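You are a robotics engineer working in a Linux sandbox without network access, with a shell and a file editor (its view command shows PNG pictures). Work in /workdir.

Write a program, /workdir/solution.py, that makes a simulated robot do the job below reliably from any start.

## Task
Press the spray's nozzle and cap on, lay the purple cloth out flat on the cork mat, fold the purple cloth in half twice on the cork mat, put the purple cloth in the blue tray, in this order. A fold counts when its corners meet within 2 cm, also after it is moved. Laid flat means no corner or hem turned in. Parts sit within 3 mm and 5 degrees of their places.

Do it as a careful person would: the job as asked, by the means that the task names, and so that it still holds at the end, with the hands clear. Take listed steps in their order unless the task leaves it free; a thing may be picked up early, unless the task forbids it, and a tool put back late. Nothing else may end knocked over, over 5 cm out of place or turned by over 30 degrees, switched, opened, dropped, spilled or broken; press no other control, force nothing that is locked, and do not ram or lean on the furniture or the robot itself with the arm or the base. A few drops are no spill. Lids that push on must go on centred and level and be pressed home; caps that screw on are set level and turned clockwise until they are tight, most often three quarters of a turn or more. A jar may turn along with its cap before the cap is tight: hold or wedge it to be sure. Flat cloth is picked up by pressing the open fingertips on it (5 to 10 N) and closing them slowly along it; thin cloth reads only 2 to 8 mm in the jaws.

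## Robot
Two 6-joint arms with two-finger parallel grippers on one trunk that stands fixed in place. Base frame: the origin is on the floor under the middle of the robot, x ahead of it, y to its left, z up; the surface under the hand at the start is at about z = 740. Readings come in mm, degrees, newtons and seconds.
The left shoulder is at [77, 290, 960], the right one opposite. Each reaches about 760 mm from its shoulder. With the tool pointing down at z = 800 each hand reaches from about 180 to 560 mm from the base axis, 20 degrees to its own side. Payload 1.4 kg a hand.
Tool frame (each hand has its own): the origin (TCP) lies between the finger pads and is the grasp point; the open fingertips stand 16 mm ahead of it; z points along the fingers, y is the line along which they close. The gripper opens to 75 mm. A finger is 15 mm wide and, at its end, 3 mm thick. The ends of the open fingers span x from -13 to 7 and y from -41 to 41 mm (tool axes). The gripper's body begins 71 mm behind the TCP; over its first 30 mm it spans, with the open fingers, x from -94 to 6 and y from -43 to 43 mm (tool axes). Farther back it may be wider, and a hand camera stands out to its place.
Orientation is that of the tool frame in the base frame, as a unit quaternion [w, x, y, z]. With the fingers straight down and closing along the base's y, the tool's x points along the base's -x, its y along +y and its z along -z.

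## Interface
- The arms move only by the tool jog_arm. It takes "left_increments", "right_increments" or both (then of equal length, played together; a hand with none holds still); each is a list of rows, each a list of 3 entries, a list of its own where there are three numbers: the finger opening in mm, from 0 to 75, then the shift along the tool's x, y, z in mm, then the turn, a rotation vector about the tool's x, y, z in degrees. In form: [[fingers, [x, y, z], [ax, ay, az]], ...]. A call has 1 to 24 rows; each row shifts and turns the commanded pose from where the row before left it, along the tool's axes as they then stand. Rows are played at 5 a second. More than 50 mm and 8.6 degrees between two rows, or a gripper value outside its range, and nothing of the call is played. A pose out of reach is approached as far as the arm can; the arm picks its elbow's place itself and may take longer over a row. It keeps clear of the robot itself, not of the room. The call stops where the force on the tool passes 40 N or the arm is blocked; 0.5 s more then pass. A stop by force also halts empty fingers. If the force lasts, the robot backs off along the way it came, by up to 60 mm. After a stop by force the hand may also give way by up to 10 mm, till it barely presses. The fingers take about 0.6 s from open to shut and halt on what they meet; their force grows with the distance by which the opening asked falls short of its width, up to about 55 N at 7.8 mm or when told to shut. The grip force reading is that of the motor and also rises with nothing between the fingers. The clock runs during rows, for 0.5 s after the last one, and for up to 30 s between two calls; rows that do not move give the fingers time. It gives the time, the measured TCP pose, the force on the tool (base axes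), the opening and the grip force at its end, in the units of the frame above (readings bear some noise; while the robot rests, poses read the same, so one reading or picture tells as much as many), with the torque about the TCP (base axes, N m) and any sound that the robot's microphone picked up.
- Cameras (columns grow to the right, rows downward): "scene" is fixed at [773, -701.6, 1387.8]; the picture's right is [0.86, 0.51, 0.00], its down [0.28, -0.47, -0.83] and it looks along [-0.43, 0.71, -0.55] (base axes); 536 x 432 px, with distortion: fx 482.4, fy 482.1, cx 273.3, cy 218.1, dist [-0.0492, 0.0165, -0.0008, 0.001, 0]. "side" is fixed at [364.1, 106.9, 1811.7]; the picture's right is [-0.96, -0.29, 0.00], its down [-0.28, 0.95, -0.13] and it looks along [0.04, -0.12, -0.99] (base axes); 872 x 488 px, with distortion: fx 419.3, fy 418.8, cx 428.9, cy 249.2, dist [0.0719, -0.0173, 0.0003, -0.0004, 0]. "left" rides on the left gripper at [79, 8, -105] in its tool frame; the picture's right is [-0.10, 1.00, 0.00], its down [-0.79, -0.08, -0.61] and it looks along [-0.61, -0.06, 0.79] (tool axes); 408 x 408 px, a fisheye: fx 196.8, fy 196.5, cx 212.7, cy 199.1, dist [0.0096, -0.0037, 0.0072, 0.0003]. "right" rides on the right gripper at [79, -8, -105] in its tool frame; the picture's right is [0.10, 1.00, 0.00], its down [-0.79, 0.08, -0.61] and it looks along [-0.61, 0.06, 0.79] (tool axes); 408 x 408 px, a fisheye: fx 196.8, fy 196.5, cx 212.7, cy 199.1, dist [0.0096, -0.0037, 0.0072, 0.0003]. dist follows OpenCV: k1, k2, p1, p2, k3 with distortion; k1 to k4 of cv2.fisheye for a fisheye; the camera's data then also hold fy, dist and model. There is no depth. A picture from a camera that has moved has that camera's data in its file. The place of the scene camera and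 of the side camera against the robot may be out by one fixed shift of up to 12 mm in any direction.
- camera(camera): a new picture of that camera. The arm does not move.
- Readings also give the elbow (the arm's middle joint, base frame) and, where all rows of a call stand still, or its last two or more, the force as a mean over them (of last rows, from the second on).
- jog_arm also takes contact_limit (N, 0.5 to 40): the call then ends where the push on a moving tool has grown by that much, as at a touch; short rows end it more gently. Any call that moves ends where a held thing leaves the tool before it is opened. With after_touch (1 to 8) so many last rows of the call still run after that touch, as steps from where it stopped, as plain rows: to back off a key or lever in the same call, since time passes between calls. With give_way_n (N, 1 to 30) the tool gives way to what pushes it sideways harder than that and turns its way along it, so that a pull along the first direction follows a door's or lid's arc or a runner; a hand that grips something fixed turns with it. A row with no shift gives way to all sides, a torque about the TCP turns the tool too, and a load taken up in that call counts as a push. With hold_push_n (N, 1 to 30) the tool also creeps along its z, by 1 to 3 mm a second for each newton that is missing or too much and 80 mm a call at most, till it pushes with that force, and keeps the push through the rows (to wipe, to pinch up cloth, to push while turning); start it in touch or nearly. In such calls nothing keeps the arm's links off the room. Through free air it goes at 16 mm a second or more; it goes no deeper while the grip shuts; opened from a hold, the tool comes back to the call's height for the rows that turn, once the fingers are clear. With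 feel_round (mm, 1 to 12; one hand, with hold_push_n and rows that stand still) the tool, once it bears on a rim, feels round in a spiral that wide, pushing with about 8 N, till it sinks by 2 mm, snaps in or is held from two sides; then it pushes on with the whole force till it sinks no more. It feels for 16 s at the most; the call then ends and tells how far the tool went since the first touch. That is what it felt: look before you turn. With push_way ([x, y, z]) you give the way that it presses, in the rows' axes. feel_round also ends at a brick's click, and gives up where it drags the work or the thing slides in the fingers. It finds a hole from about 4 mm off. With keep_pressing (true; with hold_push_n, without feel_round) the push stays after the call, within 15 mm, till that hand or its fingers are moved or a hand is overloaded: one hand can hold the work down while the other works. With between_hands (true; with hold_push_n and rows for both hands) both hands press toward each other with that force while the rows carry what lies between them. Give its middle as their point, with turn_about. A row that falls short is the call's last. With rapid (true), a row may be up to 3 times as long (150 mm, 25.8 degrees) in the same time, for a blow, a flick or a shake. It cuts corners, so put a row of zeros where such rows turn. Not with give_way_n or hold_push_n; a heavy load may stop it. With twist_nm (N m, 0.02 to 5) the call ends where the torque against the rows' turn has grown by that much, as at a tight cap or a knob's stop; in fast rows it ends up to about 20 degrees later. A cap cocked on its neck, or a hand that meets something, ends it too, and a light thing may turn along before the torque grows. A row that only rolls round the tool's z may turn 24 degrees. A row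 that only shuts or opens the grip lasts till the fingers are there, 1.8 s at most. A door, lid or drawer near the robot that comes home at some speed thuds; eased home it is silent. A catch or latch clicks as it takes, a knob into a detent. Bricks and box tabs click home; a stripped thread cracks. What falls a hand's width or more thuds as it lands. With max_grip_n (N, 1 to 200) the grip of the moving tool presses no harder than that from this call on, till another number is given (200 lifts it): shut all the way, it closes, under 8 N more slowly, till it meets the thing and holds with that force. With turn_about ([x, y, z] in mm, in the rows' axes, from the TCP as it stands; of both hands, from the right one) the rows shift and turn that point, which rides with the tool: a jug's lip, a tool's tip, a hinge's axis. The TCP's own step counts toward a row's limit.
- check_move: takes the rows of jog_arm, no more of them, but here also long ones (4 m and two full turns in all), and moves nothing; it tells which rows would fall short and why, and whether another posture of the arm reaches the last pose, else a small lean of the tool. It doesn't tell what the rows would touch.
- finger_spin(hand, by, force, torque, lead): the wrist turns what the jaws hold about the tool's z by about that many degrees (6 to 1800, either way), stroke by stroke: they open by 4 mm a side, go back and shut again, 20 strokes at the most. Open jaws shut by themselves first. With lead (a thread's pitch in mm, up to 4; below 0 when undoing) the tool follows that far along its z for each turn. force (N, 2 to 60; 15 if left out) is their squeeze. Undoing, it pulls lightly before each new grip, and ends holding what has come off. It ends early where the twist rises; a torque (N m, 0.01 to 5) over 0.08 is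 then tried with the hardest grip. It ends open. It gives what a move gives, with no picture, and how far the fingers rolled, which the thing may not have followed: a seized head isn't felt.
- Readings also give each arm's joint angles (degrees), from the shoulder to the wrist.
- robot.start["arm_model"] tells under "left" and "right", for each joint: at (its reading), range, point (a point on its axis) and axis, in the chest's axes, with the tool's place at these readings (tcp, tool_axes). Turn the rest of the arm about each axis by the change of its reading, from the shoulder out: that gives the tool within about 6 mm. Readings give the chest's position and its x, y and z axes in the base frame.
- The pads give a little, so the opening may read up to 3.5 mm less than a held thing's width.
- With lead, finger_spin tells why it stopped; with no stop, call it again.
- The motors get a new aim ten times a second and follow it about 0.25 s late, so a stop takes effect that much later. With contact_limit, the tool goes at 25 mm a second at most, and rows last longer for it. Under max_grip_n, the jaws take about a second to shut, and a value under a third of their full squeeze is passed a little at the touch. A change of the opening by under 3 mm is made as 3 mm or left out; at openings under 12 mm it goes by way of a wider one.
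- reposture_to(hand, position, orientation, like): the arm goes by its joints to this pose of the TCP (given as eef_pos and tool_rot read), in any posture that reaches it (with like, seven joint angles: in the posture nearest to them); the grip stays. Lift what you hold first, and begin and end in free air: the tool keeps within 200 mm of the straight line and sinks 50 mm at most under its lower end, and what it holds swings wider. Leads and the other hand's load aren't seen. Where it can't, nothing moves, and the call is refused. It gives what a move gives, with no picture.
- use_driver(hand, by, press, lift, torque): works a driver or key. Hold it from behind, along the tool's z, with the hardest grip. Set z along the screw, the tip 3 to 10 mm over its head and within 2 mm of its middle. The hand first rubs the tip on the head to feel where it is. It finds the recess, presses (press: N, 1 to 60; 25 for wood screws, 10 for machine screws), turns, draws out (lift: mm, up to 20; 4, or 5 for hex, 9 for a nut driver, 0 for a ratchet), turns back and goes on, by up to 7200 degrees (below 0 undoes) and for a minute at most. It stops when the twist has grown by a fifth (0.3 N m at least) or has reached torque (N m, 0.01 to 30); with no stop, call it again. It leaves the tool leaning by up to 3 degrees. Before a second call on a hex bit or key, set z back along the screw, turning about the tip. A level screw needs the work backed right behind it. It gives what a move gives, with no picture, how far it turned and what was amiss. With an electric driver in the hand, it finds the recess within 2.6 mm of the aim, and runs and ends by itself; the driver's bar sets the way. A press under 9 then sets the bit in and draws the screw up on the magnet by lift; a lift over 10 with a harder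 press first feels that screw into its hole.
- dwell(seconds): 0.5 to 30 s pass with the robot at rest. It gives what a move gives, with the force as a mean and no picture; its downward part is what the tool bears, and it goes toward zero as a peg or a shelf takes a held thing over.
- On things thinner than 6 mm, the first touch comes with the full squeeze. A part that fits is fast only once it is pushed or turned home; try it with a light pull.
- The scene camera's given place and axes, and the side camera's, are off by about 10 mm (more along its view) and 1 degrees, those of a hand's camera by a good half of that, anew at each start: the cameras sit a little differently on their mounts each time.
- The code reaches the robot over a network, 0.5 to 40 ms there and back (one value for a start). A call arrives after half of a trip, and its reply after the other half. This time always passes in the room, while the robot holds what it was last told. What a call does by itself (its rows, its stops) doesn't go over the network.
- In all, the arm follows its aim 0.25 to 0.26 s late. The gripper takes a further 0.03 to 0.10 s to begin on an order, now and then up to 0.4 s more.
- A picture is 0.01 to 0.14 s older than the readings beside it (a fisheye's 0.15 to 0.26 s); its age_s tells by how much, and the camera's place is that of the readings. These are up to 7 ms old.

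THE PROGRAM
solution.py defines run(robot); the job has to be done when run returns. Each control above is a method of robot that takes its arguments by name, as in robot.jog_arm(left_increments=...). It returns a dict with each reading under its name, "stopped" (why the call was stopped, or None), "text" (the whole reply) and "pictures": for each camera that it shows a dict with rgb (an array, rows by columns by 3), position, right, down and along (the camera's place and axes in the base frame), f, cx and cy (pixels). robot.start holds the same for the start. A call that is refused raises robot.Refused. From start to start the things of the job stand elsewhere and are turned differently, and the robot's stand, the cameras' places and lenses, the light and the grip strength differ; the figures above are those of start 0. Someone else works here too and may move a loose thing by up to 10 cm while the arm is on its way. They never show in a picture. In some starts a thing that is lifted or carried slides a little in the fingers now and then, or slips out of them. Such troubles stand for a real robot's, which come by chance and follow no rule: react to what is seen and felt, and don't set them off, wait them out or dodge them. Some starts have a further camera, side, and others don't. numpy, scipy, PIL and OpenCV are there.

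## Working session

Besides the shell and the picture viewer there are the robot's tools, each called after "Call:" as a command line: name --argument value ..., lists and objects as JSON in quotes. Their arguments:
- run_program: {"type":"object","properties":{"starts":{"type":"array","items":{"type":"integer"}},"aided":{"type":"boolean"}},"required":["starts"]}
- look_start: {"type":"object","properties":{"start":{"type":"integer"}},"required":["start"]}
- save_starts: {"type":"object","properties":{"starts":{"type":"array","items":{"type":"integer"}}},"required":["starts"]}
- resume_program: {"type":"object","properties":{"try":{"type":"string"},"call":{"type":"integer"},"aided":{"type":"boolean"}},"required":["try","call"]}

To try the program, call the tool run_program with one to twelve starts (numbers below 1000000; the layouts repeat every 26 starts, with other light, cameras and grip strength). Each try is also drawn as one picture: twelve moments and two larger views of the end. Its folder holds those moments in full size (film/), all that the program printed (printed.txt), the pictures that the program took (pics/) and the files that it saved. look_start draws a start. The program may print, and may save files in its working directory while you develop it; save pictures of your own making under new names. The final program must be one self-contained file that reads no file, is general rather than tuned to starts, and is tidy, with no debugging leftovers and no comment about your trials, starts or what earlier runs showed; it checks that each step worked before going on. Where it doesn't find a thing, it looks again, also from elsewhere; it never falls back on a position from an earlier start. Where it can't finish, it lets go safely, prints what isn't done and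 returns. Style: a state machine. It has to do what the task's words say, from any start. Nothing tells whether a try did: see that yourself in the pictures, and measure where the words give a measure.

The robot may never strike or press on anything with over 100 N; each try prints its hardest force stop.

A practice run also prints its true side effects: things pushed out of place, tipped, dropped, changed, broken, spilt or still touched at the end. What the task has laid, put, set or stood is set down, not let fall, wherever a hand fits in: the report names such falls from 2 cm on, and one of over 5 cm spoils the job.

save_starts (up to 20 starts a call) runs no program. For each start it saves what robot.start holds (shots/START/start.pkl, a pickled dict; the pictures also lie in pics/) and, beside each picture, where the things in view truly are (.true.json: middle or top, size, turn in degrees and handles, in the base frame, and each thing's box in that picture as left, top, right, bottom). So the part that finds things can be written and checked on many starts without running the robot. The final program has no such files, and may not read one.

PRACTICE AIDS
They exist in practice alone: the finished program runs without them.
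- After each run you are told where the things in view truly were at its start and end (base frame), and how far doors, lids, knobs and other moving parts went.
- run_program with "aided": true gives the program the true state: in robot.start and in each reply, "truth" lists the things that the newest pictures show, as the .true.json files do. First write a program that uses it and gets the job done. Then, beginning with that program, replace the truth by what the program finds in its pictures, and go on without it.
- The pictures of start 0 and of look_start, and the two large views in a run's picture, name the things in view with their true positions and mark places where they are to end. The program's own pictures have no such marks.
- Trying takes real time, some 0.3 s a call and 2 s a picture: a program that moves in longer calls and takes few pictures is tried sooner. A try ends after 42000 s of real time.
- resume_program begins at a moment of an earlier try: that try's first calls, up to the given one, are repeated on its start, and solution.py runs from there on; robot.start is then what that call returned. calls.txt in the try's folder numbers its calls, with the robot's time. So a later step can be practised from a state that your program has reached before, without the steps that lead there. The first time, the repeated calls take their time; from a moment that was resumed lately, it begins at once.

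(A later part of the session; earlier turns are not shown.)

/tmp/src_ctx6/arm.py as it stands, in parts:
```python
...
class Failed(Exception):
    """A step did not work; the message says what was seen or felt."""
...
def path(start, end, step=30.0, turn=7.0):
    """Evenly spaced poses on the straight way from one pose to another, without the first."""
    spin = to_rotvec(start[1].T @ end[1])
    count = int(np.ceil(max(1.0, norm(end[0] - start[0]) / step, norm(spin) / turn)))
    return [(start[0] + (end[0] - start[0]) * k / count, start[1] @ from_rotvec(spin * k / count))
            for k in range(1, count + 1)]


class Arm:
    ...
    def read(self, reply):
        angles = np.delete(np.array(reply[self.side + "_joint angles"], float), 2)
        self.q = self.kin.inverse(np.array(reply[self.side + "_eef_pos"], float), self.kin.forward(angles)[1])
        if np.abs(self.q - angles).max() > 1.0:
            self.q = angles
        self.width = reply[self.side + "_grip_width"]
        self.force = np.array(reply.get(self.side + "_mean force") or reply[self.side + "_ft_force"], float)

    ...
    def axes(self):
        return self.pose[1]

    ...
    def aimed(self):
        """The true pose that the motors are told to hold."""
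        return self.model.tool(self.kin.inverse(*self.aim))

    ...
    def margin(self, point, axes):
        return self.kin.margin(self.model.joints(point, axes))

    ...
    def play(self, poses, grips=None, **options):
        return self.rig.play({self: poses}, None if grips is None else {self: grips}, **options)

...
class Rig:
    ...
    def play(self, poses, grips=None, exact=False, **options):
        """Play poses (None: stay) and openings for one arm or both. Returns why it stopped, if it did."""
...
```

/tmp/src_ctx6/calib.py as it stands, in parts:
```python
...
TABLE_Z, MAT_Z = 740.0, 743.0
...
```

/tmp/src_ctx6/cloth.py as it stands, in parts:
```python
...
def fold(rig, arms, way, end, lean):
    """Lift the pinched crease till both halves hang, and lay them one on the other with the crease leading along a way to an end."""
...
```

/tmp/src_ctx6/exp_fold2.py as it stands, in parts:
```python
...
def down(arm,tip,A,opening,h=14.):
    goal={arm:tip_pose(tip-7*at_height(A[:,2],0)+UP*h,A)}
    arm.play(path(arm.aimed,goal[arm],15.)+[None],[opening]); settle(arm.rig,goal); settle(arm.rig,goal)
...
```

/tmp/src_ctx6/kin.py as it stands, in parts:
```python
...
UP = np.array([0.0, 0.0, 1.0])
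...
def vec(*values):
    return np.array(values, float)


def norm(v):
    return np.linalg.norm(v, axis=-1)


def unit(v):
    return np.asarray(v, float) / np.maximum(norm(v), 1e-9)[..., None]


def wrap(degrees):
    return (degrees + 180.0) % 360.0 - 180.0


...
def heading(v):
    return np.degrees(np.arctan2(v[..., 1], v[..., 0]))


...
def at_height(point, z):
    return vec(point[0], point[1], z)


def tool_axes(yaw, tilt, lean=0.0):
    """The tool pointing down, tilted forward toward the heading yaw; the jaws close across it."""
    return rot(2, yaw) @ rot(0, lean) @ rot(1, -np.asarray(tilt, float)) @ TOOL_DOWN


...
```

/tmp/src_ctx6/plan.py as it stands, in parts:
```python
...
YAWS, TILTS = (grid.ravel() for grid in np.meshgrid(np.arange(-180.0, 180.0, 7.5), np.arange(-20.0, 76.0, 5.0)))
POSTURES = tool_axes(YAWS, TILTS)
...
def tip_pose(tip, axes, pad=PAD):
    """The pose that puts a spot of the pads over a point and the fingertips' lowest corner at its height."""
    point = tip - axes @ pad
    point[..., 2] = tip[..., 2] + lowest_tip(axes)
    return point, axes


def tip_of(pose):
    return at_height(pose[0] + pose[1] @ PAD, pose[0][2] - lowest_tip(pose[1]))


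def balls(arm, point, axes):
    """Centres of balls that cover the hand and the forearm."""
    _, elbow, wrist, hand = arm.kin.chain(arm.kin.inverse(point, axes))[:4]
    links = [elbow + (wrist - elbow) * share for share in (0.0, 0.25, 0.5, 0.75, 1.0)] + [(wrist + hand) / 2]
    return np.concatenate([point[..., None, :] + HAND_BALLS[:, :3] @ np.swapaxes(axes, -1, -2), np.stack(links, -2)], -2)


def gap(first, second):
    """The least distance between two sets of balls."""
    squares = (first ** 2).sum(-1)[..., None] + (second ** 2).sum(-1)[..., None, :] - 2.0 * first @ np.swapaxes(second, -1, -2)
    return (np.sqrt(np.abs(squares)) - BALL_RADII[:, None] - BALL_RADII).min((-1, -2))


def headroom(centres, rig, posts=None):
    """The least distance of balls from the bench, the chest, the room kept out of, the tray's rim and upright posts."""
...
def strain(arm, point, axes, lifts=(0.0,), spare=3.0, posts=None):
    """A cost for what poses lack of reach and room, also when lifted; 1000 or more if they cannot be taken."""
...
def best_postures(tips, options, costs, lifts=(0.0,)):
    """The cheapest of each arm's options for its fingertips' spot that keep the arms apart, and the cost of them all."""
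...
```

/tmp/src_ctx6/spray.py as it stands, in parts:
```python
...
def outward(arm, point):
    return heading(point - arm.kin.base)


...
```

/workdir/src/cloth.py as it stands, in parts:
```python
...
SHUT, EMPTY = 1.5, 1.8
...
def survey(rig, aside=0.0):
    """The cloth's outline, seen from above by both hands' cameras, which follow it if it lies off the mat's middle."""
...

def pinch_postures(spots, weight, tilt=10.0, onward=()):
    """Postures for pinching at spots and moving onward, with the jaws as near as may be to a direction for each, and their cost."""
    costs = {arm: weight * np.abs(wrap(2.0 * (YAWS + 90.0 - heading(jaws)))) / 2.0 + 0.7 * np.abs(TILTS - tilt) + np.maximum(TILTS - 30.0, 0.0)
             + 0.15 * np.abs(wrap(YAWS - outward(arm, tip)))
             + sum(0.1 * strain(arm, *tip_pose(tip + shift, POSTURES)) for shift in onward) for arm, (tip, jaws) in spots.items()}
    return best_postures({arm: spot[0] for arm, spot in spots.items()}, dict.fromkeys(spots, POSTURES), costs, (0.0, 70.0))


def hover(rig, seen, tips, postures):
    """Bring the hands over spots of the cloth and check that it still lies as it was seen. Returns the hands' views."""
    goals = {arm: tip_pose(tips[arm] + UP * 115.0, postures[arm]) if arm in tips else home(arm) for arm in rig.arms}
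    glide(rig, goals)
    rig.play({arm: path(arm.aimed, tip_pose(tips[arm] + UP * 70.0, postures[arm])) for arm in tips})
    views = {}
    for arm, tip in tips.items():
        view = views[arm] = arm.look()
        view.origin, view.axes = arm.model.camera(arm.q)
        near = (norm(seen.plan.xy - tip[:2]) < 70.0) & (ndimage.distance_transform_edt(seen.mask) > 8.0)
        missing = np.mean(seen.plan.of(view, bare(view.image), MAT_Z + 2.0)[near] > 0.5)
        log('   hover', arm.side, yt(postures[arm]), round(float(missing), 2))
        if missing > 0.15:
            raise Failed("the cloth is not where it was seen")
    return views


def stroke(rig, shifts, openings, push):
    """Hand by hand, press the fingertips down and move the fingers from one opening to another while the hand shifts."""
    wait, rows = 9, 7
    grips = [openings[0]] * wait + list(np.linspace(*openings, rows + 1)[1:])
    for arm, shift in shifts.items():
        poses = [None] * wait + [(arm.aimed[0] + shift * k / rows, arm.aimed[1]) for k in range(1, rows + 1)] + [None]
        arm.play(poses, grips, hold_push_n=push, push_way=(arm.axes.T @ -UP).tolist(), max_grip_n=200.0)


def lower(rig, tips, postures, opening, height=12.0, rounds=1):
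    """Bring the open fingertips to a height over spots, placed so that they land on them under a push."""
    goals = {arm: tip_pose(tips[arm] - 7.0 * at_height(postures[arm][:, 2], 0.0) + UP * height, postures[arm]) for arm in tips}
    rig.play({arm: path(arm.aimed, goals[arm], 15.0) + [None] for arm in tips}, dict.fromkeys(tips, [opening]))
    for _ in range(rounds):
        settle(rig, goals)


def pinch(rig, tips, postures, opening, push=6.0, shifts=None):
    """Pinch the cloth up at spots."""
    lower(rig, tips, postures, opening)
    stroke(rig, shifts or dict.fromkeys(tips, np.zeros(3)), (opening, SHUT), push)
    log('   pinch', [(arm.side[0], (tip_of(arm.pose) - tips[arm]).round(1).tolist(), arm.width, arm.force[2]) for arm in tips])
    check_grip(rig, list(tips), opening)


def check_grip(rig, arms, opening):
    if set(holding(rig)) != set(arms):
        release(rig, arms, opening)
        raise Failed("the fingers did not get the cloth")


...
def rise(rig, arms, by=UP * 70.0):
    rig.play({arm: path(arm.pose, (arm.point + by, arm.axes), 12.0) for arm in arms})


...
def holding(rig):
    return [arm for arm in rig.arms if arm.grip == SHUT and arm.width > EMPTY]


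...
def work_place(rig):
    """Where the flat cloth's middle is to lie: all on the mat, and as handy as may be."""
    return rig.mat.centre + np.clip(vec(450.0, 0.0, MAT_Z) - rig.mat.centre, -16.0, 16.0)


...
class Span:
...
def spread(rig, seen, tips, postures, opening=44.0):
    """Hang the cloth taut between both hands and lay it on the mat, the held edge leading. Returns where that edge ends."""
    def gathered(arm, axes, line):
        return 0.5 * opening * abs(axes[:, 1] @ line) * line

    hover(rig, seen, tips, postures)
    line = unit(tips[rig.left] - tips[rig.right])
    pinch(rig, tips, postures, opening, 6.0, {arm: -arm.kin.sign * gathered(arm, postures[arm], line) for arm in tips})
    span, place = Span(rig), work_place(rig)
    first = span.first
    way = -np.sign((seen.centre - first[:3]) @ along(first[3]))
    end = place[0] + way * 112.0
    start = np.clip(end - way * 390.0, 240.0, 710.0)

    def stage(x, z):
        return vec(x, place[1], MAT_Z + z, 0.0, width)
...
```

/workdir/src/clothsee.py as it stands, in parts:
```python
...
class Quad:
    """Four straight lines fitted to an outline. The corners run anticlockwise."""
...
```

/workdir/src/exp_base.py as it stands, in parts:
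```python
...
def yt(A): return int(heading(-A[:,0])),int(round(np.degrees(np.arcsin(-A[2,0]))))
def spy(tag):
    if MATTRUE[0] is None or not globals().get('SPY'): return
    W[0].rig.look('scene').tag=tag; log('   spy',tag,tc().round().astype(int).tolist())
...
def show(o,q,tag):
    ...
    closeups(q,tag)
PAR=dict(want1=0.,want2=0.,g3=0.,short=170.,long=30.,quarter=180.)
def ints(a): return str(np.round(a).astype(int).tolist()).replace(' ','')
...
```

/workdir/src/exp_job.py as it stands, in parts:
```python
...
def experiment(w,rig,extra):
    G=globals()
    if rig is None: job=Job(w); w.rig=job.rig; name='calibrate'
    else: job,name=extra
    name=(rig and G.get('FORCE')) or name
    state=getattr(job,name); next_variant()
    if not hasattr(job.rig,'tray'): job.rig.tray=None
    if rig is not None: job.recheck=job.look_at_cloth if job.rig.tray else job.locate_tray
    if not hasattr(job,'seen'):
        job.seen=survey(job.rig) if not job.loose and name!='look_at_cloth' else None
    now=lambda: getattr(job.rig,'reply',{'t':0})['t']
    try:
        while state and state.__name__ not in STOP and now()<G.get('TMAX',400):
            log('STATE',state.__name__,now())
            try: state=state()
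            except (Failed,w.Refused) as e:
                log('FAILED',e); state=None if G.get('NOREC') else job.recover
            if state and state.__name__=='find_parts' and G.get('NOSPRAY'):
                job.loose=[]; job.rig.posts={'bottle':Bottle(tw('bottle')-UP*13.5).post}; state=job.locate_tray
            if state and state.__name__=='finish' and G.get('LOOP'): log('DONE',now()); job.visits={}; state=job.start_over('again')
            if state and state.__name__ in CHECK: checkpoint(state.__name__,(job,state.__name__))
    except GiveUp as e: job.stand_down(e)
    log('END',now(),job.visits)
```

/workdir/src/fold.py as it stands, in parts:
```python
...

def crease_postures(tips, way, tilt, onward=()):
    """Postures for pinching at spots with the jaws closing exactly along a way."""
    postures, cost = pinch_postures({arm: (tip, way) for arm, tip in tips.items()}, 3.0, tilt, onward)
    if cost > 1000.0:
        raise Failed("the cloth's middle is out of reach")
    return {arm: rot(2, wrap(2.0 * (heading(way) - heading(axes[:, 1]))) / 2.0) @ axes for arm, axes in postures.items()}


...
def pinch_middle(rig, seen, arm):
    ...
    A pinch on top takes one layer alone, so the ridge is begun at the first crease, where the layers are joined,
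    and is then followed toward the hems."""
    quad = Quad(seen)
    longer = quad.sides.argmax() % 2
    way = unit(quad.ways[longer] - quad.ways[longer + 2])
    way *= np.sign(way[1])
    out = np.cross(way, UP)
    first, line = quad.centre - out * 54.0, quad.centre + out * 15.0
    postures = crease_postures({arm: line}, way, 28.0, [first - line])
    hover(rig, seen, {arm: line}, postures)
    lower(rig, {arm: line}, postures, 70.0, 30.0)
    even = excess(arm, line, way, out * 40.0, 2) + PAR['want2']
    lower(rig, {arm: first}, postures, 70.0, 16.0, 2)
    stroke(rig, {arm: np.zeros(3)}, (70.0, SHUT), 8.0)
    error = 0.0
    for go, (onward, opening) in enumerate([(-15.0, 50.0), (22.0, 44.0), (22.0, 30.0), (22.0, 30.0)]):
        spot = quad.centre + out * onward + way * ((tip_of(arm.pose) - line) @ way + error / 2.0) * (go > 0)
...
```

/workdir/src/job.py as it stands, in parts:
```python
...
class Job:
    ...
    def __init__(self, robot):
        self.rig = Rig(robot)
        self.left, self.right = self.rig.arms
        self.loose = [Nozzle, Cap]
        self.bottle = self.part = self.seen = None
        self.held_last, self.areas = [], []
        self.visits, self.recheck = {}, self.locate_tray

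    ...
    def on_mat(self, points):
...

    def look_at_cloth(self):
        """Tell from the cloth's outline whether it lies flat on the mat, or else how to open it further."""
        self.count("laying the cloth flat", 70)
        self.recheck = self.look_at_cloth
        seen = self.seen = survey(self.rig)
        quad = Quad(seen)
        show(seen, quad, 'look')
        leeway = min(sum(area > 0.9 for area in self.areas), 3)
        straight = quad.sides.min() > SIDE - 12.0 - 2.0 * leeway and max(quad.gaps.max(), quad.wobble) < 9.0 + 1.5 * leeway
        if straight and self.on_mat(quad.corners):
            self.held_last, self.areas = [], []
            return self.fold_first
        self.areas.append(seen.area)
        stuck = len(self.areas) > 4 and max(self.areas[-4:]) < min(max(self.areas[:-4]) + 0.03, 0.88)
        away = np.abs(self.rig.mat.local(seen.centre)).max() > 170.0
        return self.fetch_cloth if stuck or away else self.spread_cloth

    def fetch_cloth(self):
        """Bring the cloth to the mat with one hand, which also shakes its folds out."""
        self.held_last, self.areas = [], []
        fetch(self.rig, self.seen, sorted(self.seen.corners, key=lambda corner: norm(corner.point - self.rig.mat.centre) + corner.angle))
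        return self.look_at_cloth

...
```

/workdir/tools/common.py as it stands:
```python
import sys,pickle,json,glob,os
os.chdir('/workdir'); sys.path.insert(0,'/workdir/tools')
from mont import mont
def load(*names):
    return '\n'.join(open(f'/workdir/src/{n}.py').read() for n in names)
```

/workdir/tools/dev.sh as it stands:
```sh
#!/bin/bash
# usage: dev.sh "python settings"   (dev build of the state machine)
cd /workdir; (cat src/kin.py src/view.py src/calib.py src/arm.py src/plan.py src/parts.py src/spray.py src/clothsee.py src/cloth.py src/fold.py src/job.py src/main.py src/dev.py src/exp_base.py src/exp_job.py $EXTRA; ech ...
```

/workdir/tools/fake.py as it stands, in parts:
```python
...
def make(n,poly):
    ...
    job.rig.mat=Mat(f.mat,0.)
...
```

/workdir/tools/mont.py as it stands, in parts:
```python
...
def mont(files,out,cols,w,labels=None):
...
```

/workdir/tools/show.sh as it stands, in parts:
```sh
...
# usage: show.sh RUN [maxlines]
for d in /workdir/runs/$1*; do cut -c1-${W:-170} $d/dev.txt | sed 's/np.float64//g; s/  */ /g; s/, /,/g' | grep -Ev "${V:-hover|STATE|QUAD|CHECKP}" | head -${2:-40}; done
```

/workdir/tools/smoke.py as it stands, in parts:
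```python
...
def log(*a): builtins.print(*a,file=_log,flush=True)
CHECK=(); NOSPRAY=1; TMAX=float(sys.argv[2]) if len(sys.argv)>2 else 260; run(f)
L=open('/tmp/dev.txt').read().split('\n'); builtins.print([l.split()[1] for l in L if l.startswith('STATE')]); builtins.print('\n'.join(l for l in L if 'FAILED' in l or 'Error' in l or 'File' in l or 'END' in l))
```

View /workdir/view/a.png

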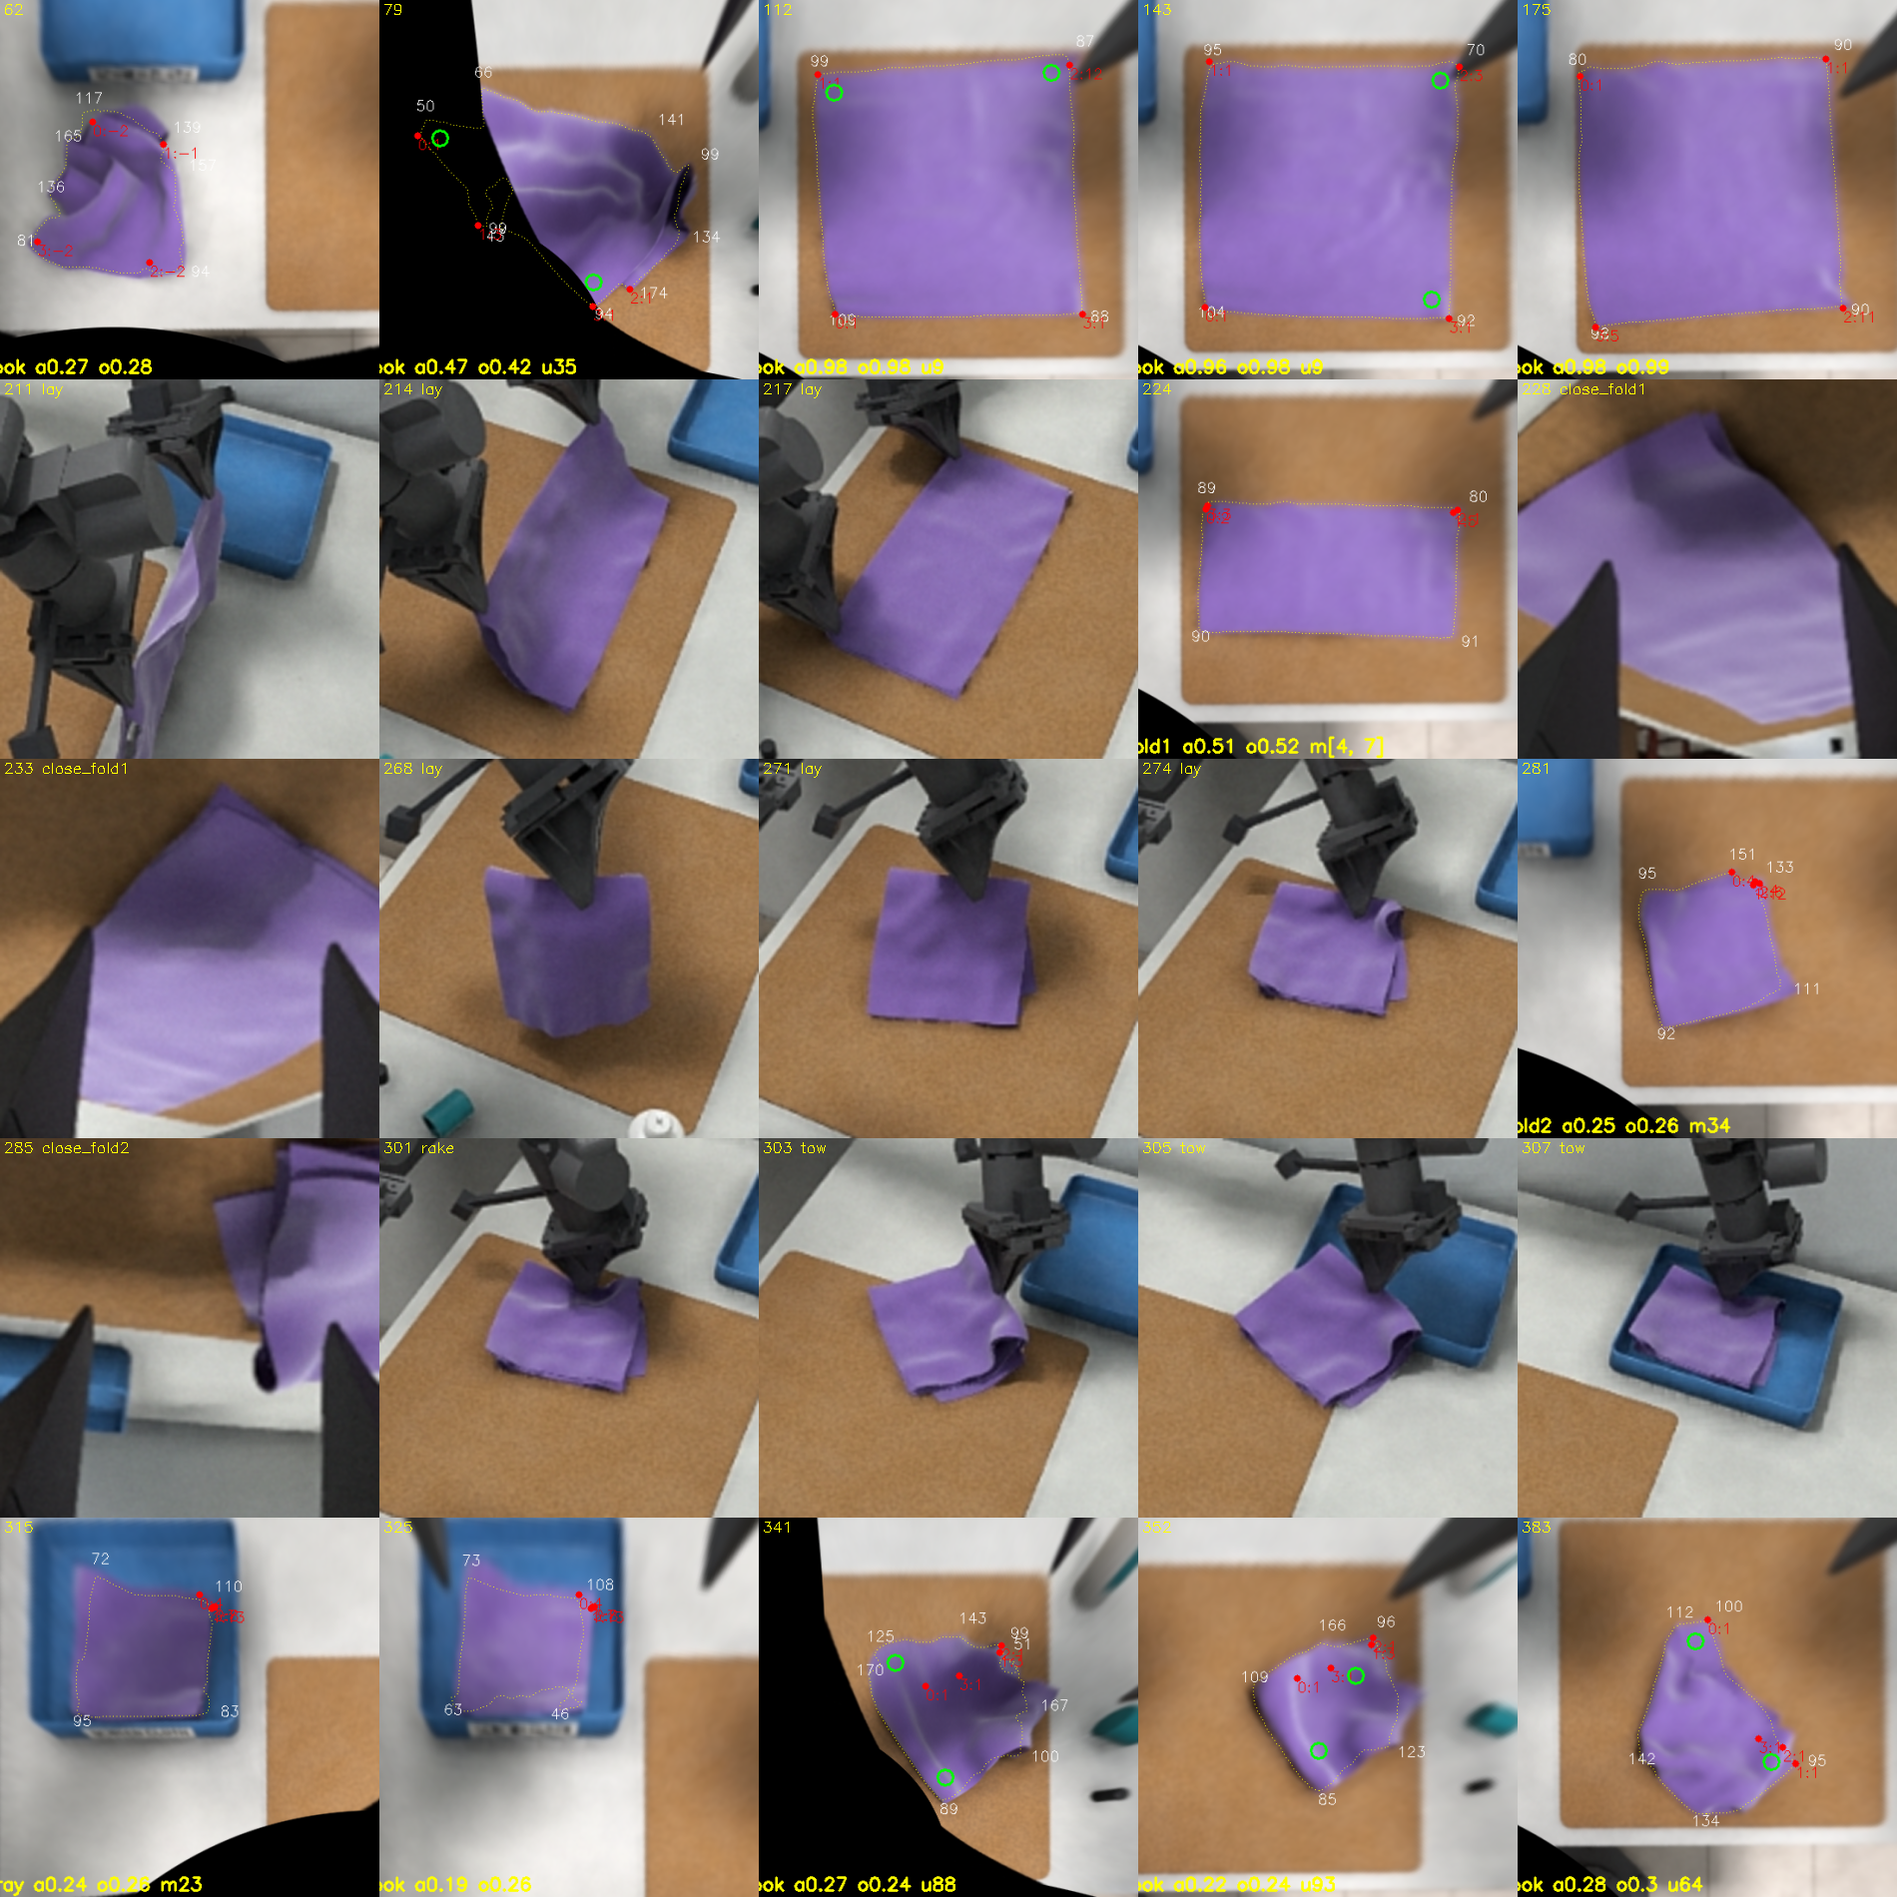

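```bash
cd /workdir
cat > /tmp/f3.py <<'EOF'
exec(open('/workdir/tools/fake.py').read())
print=builtins.print
for n in (4,10,2):
  f,job=make(n,[[0,0]]*4); rig=job.rig; m=rig.mat.centre; L,R=rig.arms; x0=max(m[0]-140,355)-8; y=work_place(rig)[1]
  Tt,Ln=(g.ravel() for g in np.meshgrid(np.arange(-10,61,5.),np.arange(-60,61,5.))); P=tool_axes(0*Tt,Tt,Ln)
  for far,near in ((L,R),(R,L)):
   for z in (750,):
    tips={far:vec(x0+128,y,z),near:vec(x0+18,y,z)}
    ok={a:np.flatnonzero(strain(a,*tip_pose(tips[a],P))<1000) for a in tips}
    B={a:balls(a,*tip_pose(tips[a],P[ok[a]])) for a in tips}; G=gap(B[far][:,None],B[near][None])
    print(n,m[:2],'far',far.side)
    for lf in (0,15,30,45):
        row=[]
        for ln in (0,15,30,45):
            M=(np.abs(Ln[ok[far]])==lf)[:,None]&(np.abs(Ln[ok[near]])==ln)[None]
            if not M.any(): row.append('-'); continue
            i,j=np.unravel_index(np.where(M,G,-999).argmax(),G.shape); row.append(f'{G[i,j]:.0f}(t{Tt[ok[far][i]]:.0f},{Tt[ok[near][j]]:.0f})')
        print('   lean far',lf,row)
EOF
tools/py /tmp/f3.py
```

```text
4 [538. -70.] far left
   lean far 0 ['-11(t35,40)', '-15(t30,30)', '-7(t25,20)', '2(t25,20)']
   lean far 15 ['-9(t15,50)', '-1(t15,50)', '14(t15,50)', '31(t15,50)']
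   lean far 30 ['20(t5,50)', '33(t5,50)', '50(t5,50)', '62(t5,50)']
   lean far 45 ['45(t0,50)', '61(t0,50)', '73(t0,50)', '83(t0,50)']
4 [538. -70.] far right
   lean far 0 ['9(t10,50)', '3(t10,50)', '8(t10,50)', '23(t10,50)']
   lean far 15 ['14(t5,50)', '20(t5,50)', '33(t5,50)', '50(t5,50)']
   lean far 30 ['30(t0,50)', '44(t0,50)', '60(t0,50)', '72(t0,50)']
   lean far 45 ['56(t-5,50)', '71(t-5,50)', '84(t-5,50)', '93(t-5,50)']
10 [538. -20.] far left
   lean far 0 ['-10(t20,50)', '-15(t30,30)', '-7(t25,20)', '9(t20,15)']
   lean far 15 ['3(t10,50)', '9(t10,50)', '23(t10,50)', '41(t10,50)']
   lean far 30 ['20(t5,50)', '33(t5,50)', '50(t5,50)', '62(t5,50)']
   lean far 45 ['45(t0,50)', '61(t0,50)', '73(t0,50)', '83(t0,50)']
10 [538. -20.] far right
   lean far 0 ['-1(t15,50)', '-9(t15,50)', '-2(t15,50)', '14(t15,50)']
   lean far 15 ['3(t10,50)', '9(t10,50)', '23(t10,50)', '41(t10,50)']
   lean far 30 ['30(t0,50)', '44(t0,50)', '60(t0,50)', '72(t0,50)']
   lean far 45 ['45(t0,50)', '61(t0,50)', '73(t0,50)', '83(t0,50)']
2 [388. -20.] far left
   lean far 0 ['9(t10,50)', '3(t10,50)', '8(t10,50)', '23(t10,50)']
   lean far 15 ['21(t0,50)', '29(t0,50)', '39(t0,45)', '56(t0,45)']
   lean far 30 ['38(t-5,50)', '55(t-5,50)', '67(t-5,45)', '82(t-5,45)']
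   lean far 45 ['66(t-10,50)', '81(t-10,50)', '93(t-10,45)', '102(t-10,45)']
2 [388. -20.] far right
   lean far 0 ['9(t10,50)', '3(t10,50)', '8(t10,50)', '23(t10,50)']
   lean far 15 ['21(t0,50)', '29(t0,50)', '39(t0,45)', '56(t0,45)']
   lean far 30 ['38(t-5,50)', '55(t-5,50)', '67(t-5,45)', '82(t-5,45)']
   lean far 45 ['66(t-10,50)', '81(t-10,50)', '93(t-10,45)', '102(t-10,45)']
```

```bash
cd /workdir && grep -hi "refus\|hold_push" runs/0[012]*/dev.txt runs/0[012]*/printed.txt 2>/dev/null | cut -c1-200 | sort | uniq -c | sort -rn | head -5; grep -E "hover|pinch" runs/037_start3/dev.txt | sed -E 's/np.float64//g; s/  +/ /g; s/, /,/g' | cut -c1-110 | sed -n '12,20p'; python3 - <<'EOF'
import sys,glob; sys.path.insert(0,'tools')
from common import *
fs=[];lab=[]
for s in (3,13):
    f=sorted(glob.glob(f'runs/037_start{s}/top_*.png'))[1:10]; fs+=f; lab+=[f'{s} {x[-8:-4]}' for x in f]
mont(fs,'view/t.png',6,260,lab)
EOF
```

```text
      1 ['Refused', 'start']
      1 Refused: 75.1 is not a number from 0 to 75
[176] hover left (-45,20) 0.04
[178] hover right (37,40) 0.0
[182] pinch [('l',[12.0,-0.8,2.0],0.6,(0.2)),('r',[-0.5,8.3,-2.2],2.5,(4.9))]
[195] hover left (-37,30) 0.08
[197] hover right (44,45) 0.0
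[201] pinch [('l',[11.1,-0.8,1.1],0.6,(4.3)),('r',[-3.7,7.7,-1.7],2.5,(5.0))]
[214] hover left (-37,30) 0.07
[216] hover right (52,45) 0.0
[220] pinch [('l',[12.3,-2.9,1.9],1.7,(0.2)),('r',[-4.8,7.0,-1.3],2.8,(3.7))]
```

View /workdir/view/t.png

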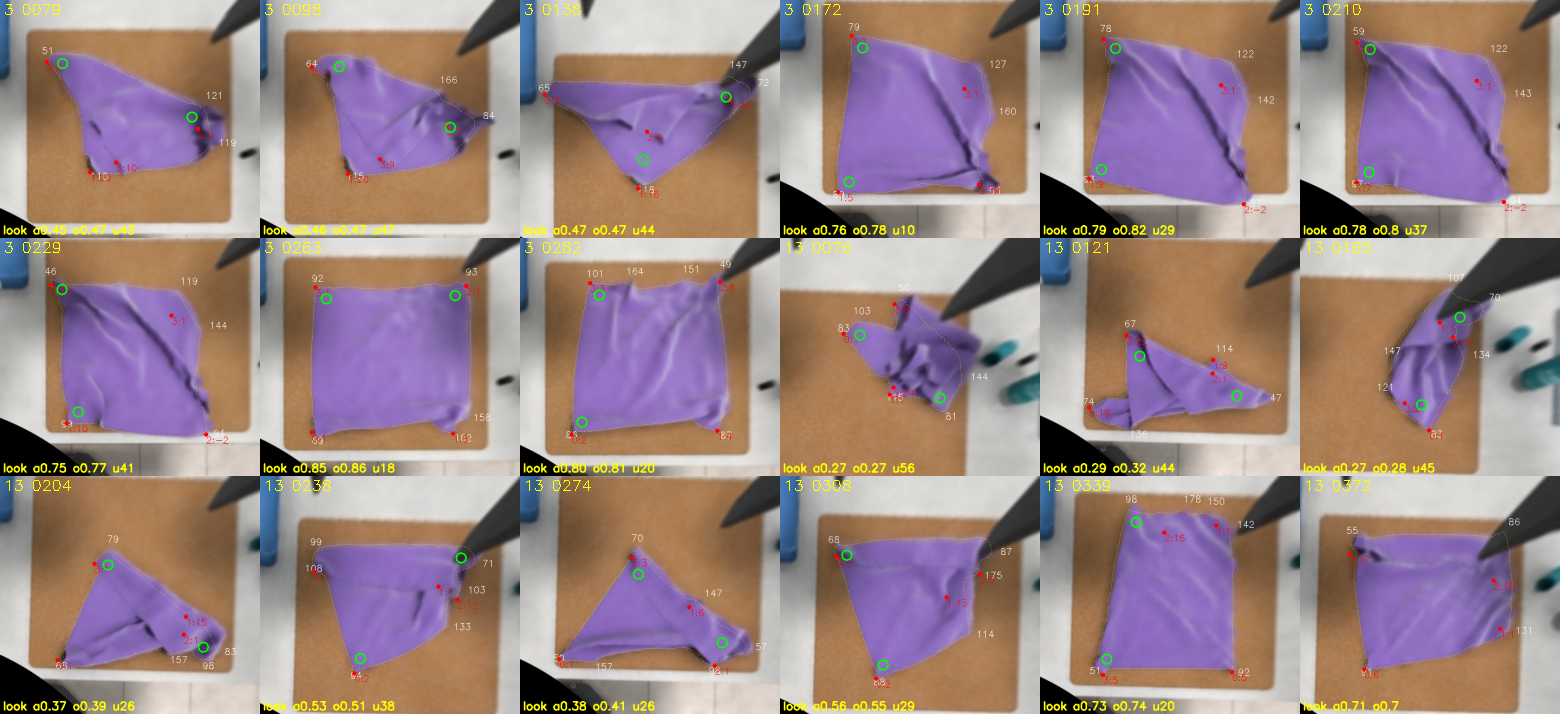

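```bash
cd /workdir && python3 - <<'EOF'
s=open('src/cloth.py').read()
old=s[s.index('def pinch_postures'):s.index('def hover')]
new='''def pinch_postures(spots, weight, tilt=10.0):
    """Postures for the hands at spots, and their cost.

    A spot is a point for the fingertips, a direction that the jaws are to be near, and any further points to be reached."""
    costs = {arm: weight * np.abs(wrap(2.0 * (YAWS + 90.0 - heading(jaws)))) / 2.0 + 0.15 * np.abs(wrap(YAWS - outward(arm, tip)))
             + 0.7 * np.abs(TILTS - tilt) + np.maximum(TILTS - 30.0, 0.0) + sum(strain(arm, *tip_pose(point, POSTURES)) for point in further)
             for arm, (tip, jaws, *further) in spots.items()}
    return best_postures({arm: spot[0] for arm, spot in spots.items()}, dict.fromkeys(spots, POSTURES), costs, (0.0, 70.0))


'''
s=s.replace(old,new)
old=s[s.index('def stroke'):s.index('def lower')]
new='''def press(arm, poses, push, grips=None, **options):
    """Play poses while the fingertips are pressed down."""
    return arm.play(poses, grips, hold_push_n=push, push_way=(arm.axes.T @ -UP).tolist(), max_grip_n=200.0, **options)


def stroke(rig, shifts, openings, push):
    """Hand by hand, press the fingertips down and move the fingers from one opening to another while the hand shifts."""
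    wait, rows = 9, 7
    for arm, shift in shifts.items():
        poses = [None] * wait + [(arm.aimed[0] + shift * k / rows, arm.aimed[1]) for k in range(1, rows + 1)] + [None]
        press(arm, poses, push, [openings[0]] * wait + list(np.linspace(*openings, rows + 1)[1:]))


'''
s=s.replace(old,new)
old=s[s.index('def pinch(rig'):s.index('def check_grip')]
new='''def pinch(rig, tips, postures, opening, shifts=None):
    """Pinch the cloth up at spots. A hand that gets nothing tries once more, pressing harder."""
    lower(rig, tips, postures, opening)
    stroke(rig, shifts or dict.fromkeys(tips, np.zeros(3)), (opening, SHUT), 7.0)
    log('   pinch', [(arm.side[0], (tip_of(arm.pose) - tips[arm]).round(1).tolist(), arm.width, arm.force[2]) for arm in tips])
    for arm in set(tips) - set(holding(rig)):
        rise(rig, [arm], UP * 12.0)
        lower(rig, {arm: at_height(tip_of(arm.pose), MAT_Z)}, postures, opening)
        stroke(rig, {arm: np.zeros(3)}, (opening, SHUT), 10.0)
        log('   repinch', arm.side, arm.width)
    check_grip(rig, list(tips), opening)


'''
s=s.replace(old,new)
s=s.replace("pinch(rig, tips, postures, opening, 6.0, {arm: -arm.kin.sign * gathered(arm, postures[arm], line) for arm in tips})","pinch(rig, tips, postures, opening, {arm: -arm.kin.sign * gathered(arm, postures[arm], line) - UP for arm in tips})")
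s+='''

def smooth(rig, seen, ends):
    """Stroke the cloth flat between two opposite corners: in turn, one hand holds it down while the other wipes outward."""
    ends = dict(zip(rig.arms, sorted(ends, key=lambda end: -end[1])))
    line = unit(ends[rig.left] - ends[rig.right])
    tips = {arm: end - arm.kin.sign * line * PAR['sin'] for arm, end in ends.items()}
    beyond = {arm: end + arm.kin.sign * line * PAR['sout'] for arm, end in ends.items()}
    postures, cost = pinch_postures({arm: (tips[arm], np.cross(UP, line), beyond[arm]) for arm in tips}, 0.2)
    if cost > 1000.0:
        raise Failed("the cloth's corners are out of reach")
    hover(rig, seen, tips, postures)
    for holder, wiper in (rig.arms, rig.arms[::-1]):
        lower(rig, tips, postures, PAR['so'], 10.0)
        press(holder, [None] * 6, 7.0, keep_pressing=True)
        start = wiper.aimed
        press(wiper, [None] * 5 + path(start, (start[0] + beyond[wiper] - tips[wiper], start[1]), PAR['sstep']), PAR['spush'])
        log('   wipe', wiper.side, yt(wiper.axes), (tip_of(wiper.pose) - beyond[wiper]).round(1), wiper.force, holder.force)
        spy('wipe')
        rise(rig, rig.arms, UP * 22.0)
    rise(rig, rig.arms, UP * 50.0)
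'''
open('src/cloth.py','w').write(s)

s=open('src/fold.py').read()
s=s.replace('''def crease_postures(tips, way, tilt, onward=()):''','''def crease_postures(tips, way, tilt, further=()):''').replace("{arm: (tip, way) for arm, tip in tips.items()}, 3.0, tilt, onward)","{arm: (tip, way, *further) for arm, tip in tips.items()}, 3.0, tilt)").replace("28.0, [first - line])","28.0, [first])")
open('src/fold.py','w').write(s)

s=open('src/job.py').read()
s=s.replace('''        self.areas.append(seen.area)
        stuck''','''        if seen.area > PAR['sarea'] and quad.gaps.max() < 45.0 and self.smoothed < PAR['smax']:
            return self.smooth_cloth
        self.smoothed = 0
        self.areas.append(seen.area)
        stuck''')
s=s.replace('''    def fetch_cloth(self):''','''    def smooth_cloth(self):
        """Stroke the cloth out along its shorter diagonal and then along the other."""
        self.smoothed += 1
        corners = Quad(self.seen).corners
        for ends in sorted((corners[::2], corners[1::2]), key=lambda ends: norm(ends[0] - ends[1])):
            smooth(self.rig, self.seen, ends)
            self.seen = survey(self.rig)
            show(self.seen, Quad(self.seen), 'wiped')
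        return self.look_at_cloth

    def fetch_cloth(self):''')
s=s.replace("        self.held_last, self.areas = [], []\n        self.visits","        self.held_last, self.areas, self.smoothed = [], [], 0\n        self.visits")
s=s.replace("if straight and self.on_mat(quad.corners):","if straight and self.on_mat(quad.corners) and self.smoothed >= PAR['smin']:")
open('src/job.py','w').write(s)
s=open('src/exp_base.py').read()
s=s.replace("PAR=dict(want1","PAR=dict(sin=55.,sout=18.,so=8.,sstep=8.,spush=3.,sarea=.8,smax=2,smin=1,want1")
open('src/exp_base.py','w').write(s)
s=open('src/exp_job.py').read()
s=s.replace("    if not hasattr(job,'seen'):","    if not hasattr(job,'smoothed'): job.smoothed=0\n    if not hasattr(job,'seen'):")
open('src/exp_job.py','w').write(s)
EOF
grep -h CHECKP runs/037_start{6,9,18}/dev.txt; tools/dev.sh "NOSPRAY=1;SPY=1;TMAX=690;FORCE='smooth_cloth';STOP=('fold_first','spread_cloth','fetch_cloth');NOREC=1"; sed -i "s/^CHECK=(); NOSPRAY=1/CHECK=STOP=(); NOSPRAY=1/" tools/smoke.py;  timeout 500 tools/py tools/smoke.py 4 100 2>&1 | cut -c1-400 | tail; grep wipe /tmp/dev.txt | grep -v "spy\|QUAD\|TRUE" | head -4
```

```text
[176] CHECKPOINT fold_first t 281.5 call 176
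[235] CHECKPOINT fold_second t 363.3 call 235
[287] CHECKPOINT stow_cloth t 435.5 call 287
[303] CHECKPOINT fold_first t 532.6 call 303
[350] CHECKPOINT fold_second t 597.6 call 350
[301] CHECKPOINT fold_first t 501.8 call 301
[348] CHECKPOINT fold_second t 564.2 call 348
['calibrate', 'locate_tray', 'look_at_cloth', 'smooth_cloth', 'look_at_cloth', 'fold_first']
END 104.80000000000008 {'finding the tray': 1, 'laying the cloth flat': 2, 'folding the cloth': 1}
   wipe right (-7, 40) [-4.5  0.6  2. ] [0. 0. 0.] [0. 0. 0.]
   wipe left (-37, 10) [-1.   0.7  2. ] [0. 0. 0.] [0. 0. 0.]
   wipe right (44, 10) [-0.9 -0.9  2. ] [0. 0. 0.] [0. 0. 0.]
   wipe left (-7, 45) [-4.9  0.6  2. ] [0. 0. 0.] [0. 0. 0.]
```

```bash
cd /workdir && cat > /tmp/f3.py <<'EOF'
exec(open('/workdir/tools/fake.py').read())
print=builtins.print
for n in (4,2):
  f,job=make(n,[[0,0]]*4); rig=job.rig; m=rig.mat.centre; L,R=rig.arms; x0=max(m[0]-140,355)-8; y=work_place(rig)[1]
  for yy,z in ((y,750),(m[1]-140,900),(m[1]+140,753)):
    print(n,'y',yy,'z',z)
    for lf in (30,40,50):
      row=[]
      for tf in (0,10,20,30):
        pf=tip_pose(vec(x0+128,yy,z),tool_axes(0,tf,-lf)); out=[]
        for tn,ln in ((40,0),(50,0),(40,20),(50,20)):
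            pn=tip_pose(vec(x0+18,yy,z),tool_axes(0,tn,ln)); out.append(int(gap(balls(L,*pf),balls(R,*pn))) if strain(R,*pn)<1000 else 'x')
        row.append(f't{tf} m{L.margin(*pf):.0f} h{headroom(balls(L,*pf),rig):.0f} {out}'.replace(', ',','))
      print('   lean',lf,' | '.join(row))
EOF
tools/py /tmp/f3.py | tr -d "'"
```

```text
4 y -54.0 z 750
   lean 30 t0 m-3 h22 [12,29,40,48] | t10 m13 h24 [-1,8,22,28] | t20 m23 h26 [-17,-10,10,12] | t30 m30 h26 [-17,-15,-6,-6]
   lean 40 t0 m1 h15 [28,39,53,60] | t10 m19 h17 [10,18,37,41] | t20 m27 h18 [-3,1,18,20] | t30 m34 h18 [-12,-12,1,0]
   lean 50 t0 m10 h7 [41,49,66,69] | t10 m22 h9 [23,29,46,48] | t20 m30 h10 [10,13,26,27] | t30 m36 h10 [-6,-6,9,8]
4 y -210.0 z 900
   lean 30 t0 m-3 h93 [12,29,40,48] | t10 m-3 h91 [-1,8,22,28] | t20 m-3 h88 [-17,-10,10,12] | t30 m-3 h82 [-17,-15,-6,-6]
   lean 40 t0 m-3 h95 [28,39,53,60] | t10 m-3 h93 [10,18,37,41] | t20 m-3 h88 [-3,1,18,20] | t30 m4 h98 [-12,-12,1,0]
   lean 50 t0 m-3 h95 [41,49,66,69] | t10 m-3 h92 [23,29,46,48] | t20 m5 h102 [10,13,26,27] | t30 m15 h121 [-6,-6,9,8]
4 y 70.0 z 753
   lean 30 t0 m11 h25 [12,29,40,48] | t10 m24 h27 [-1,8,22,28] | t20 m33 h29 [-17,-10,10,12] | t30 m39 h29 [-17,-15,-6,-6]
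   lean 40 t0 m15 h18 [28,39,53,60] | t10 m26 h20 [10,18,37,41] | t20 m35 h21 [-3,1,18,20] | t30 m41 h21 [-12,-12,1,0]
   lean 50 t0 m16 h10 [41,49,66,69] | t10 m28 h12 [23,29,46,48] | t20 m36 h13 [10,13,26,27] | t30 m42 h13 [-6,-6,9,8]
2 y -4.0 z 750
   lean 30 t0 m18 h22 [12,29,40,48] | t10 m28 h24 [-1,8,22,28] | t20 m35 h26 [-17,-10,10,12] | t30 m41 h26 [-17,-15,-6,-6]
   lean 40 t0 m22 h15 [28,39,53,60] | t10 m31 h17 [10,18,37,41] | t20 m38 h18 [-3,1,18,20] | t30 m43 h18 [-12,-12,1,0]
   lean 50 t0 m25 h7 [41,49,66,69] | t10 m34 h9 [23,29,46,48] | t20 m40 h10 [10,13,26,27] | t30 m45 h10 [-6,-6,9,8]
2 y -160.0 z 900
   lean 30 t0 m-3 h99 [12,29,40,48] | t10 m-3 h98 [-1,8,22,28] | t20 m6 h116 [-17,-10,10,12] | t30 m17 h141 [-17,-15,-6,-6]
   lean 40 t0 m-3 h101 [28,39,53,60] | t10 m6 h116 [10,18,37,41] | t20 m18 h142 [-3,1,18,20] | t30 m24 h157 [-12,-12,1,0]
   lean 50 t0 m-0 h105 [41,49,66,69] | t10 m17 h136 [23,29,46,48] | t20 m25 h153 [10,13,26,27] | t30 m30 h157 [-6,-6,9,8]
2 y 120.0 z 753
   lean 30 t0 m25 h25 [12,29,40,48] | t10 m34 h27 [-1,8,22,28] | t20 m41 h29 [-17,-10,10,12] | t30 m47 h29 [-17,-15,-6,-6]
   lean 40 t0 m26 h18 [28,39,53,60] | t10 m35 h20 [10,18,37,41] | t20 m42 h21 [-3,1,18,20] | t30 m48 h21 [-12,-12,1,0]
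   lean 50 t0 m26 h10 [41,49,66,69] | t10 m36 h12 [23,29,46,48] | t20 m43 h13 [10,13,26,27] | t30 m49 h13 [-6,-6,9,8]
```

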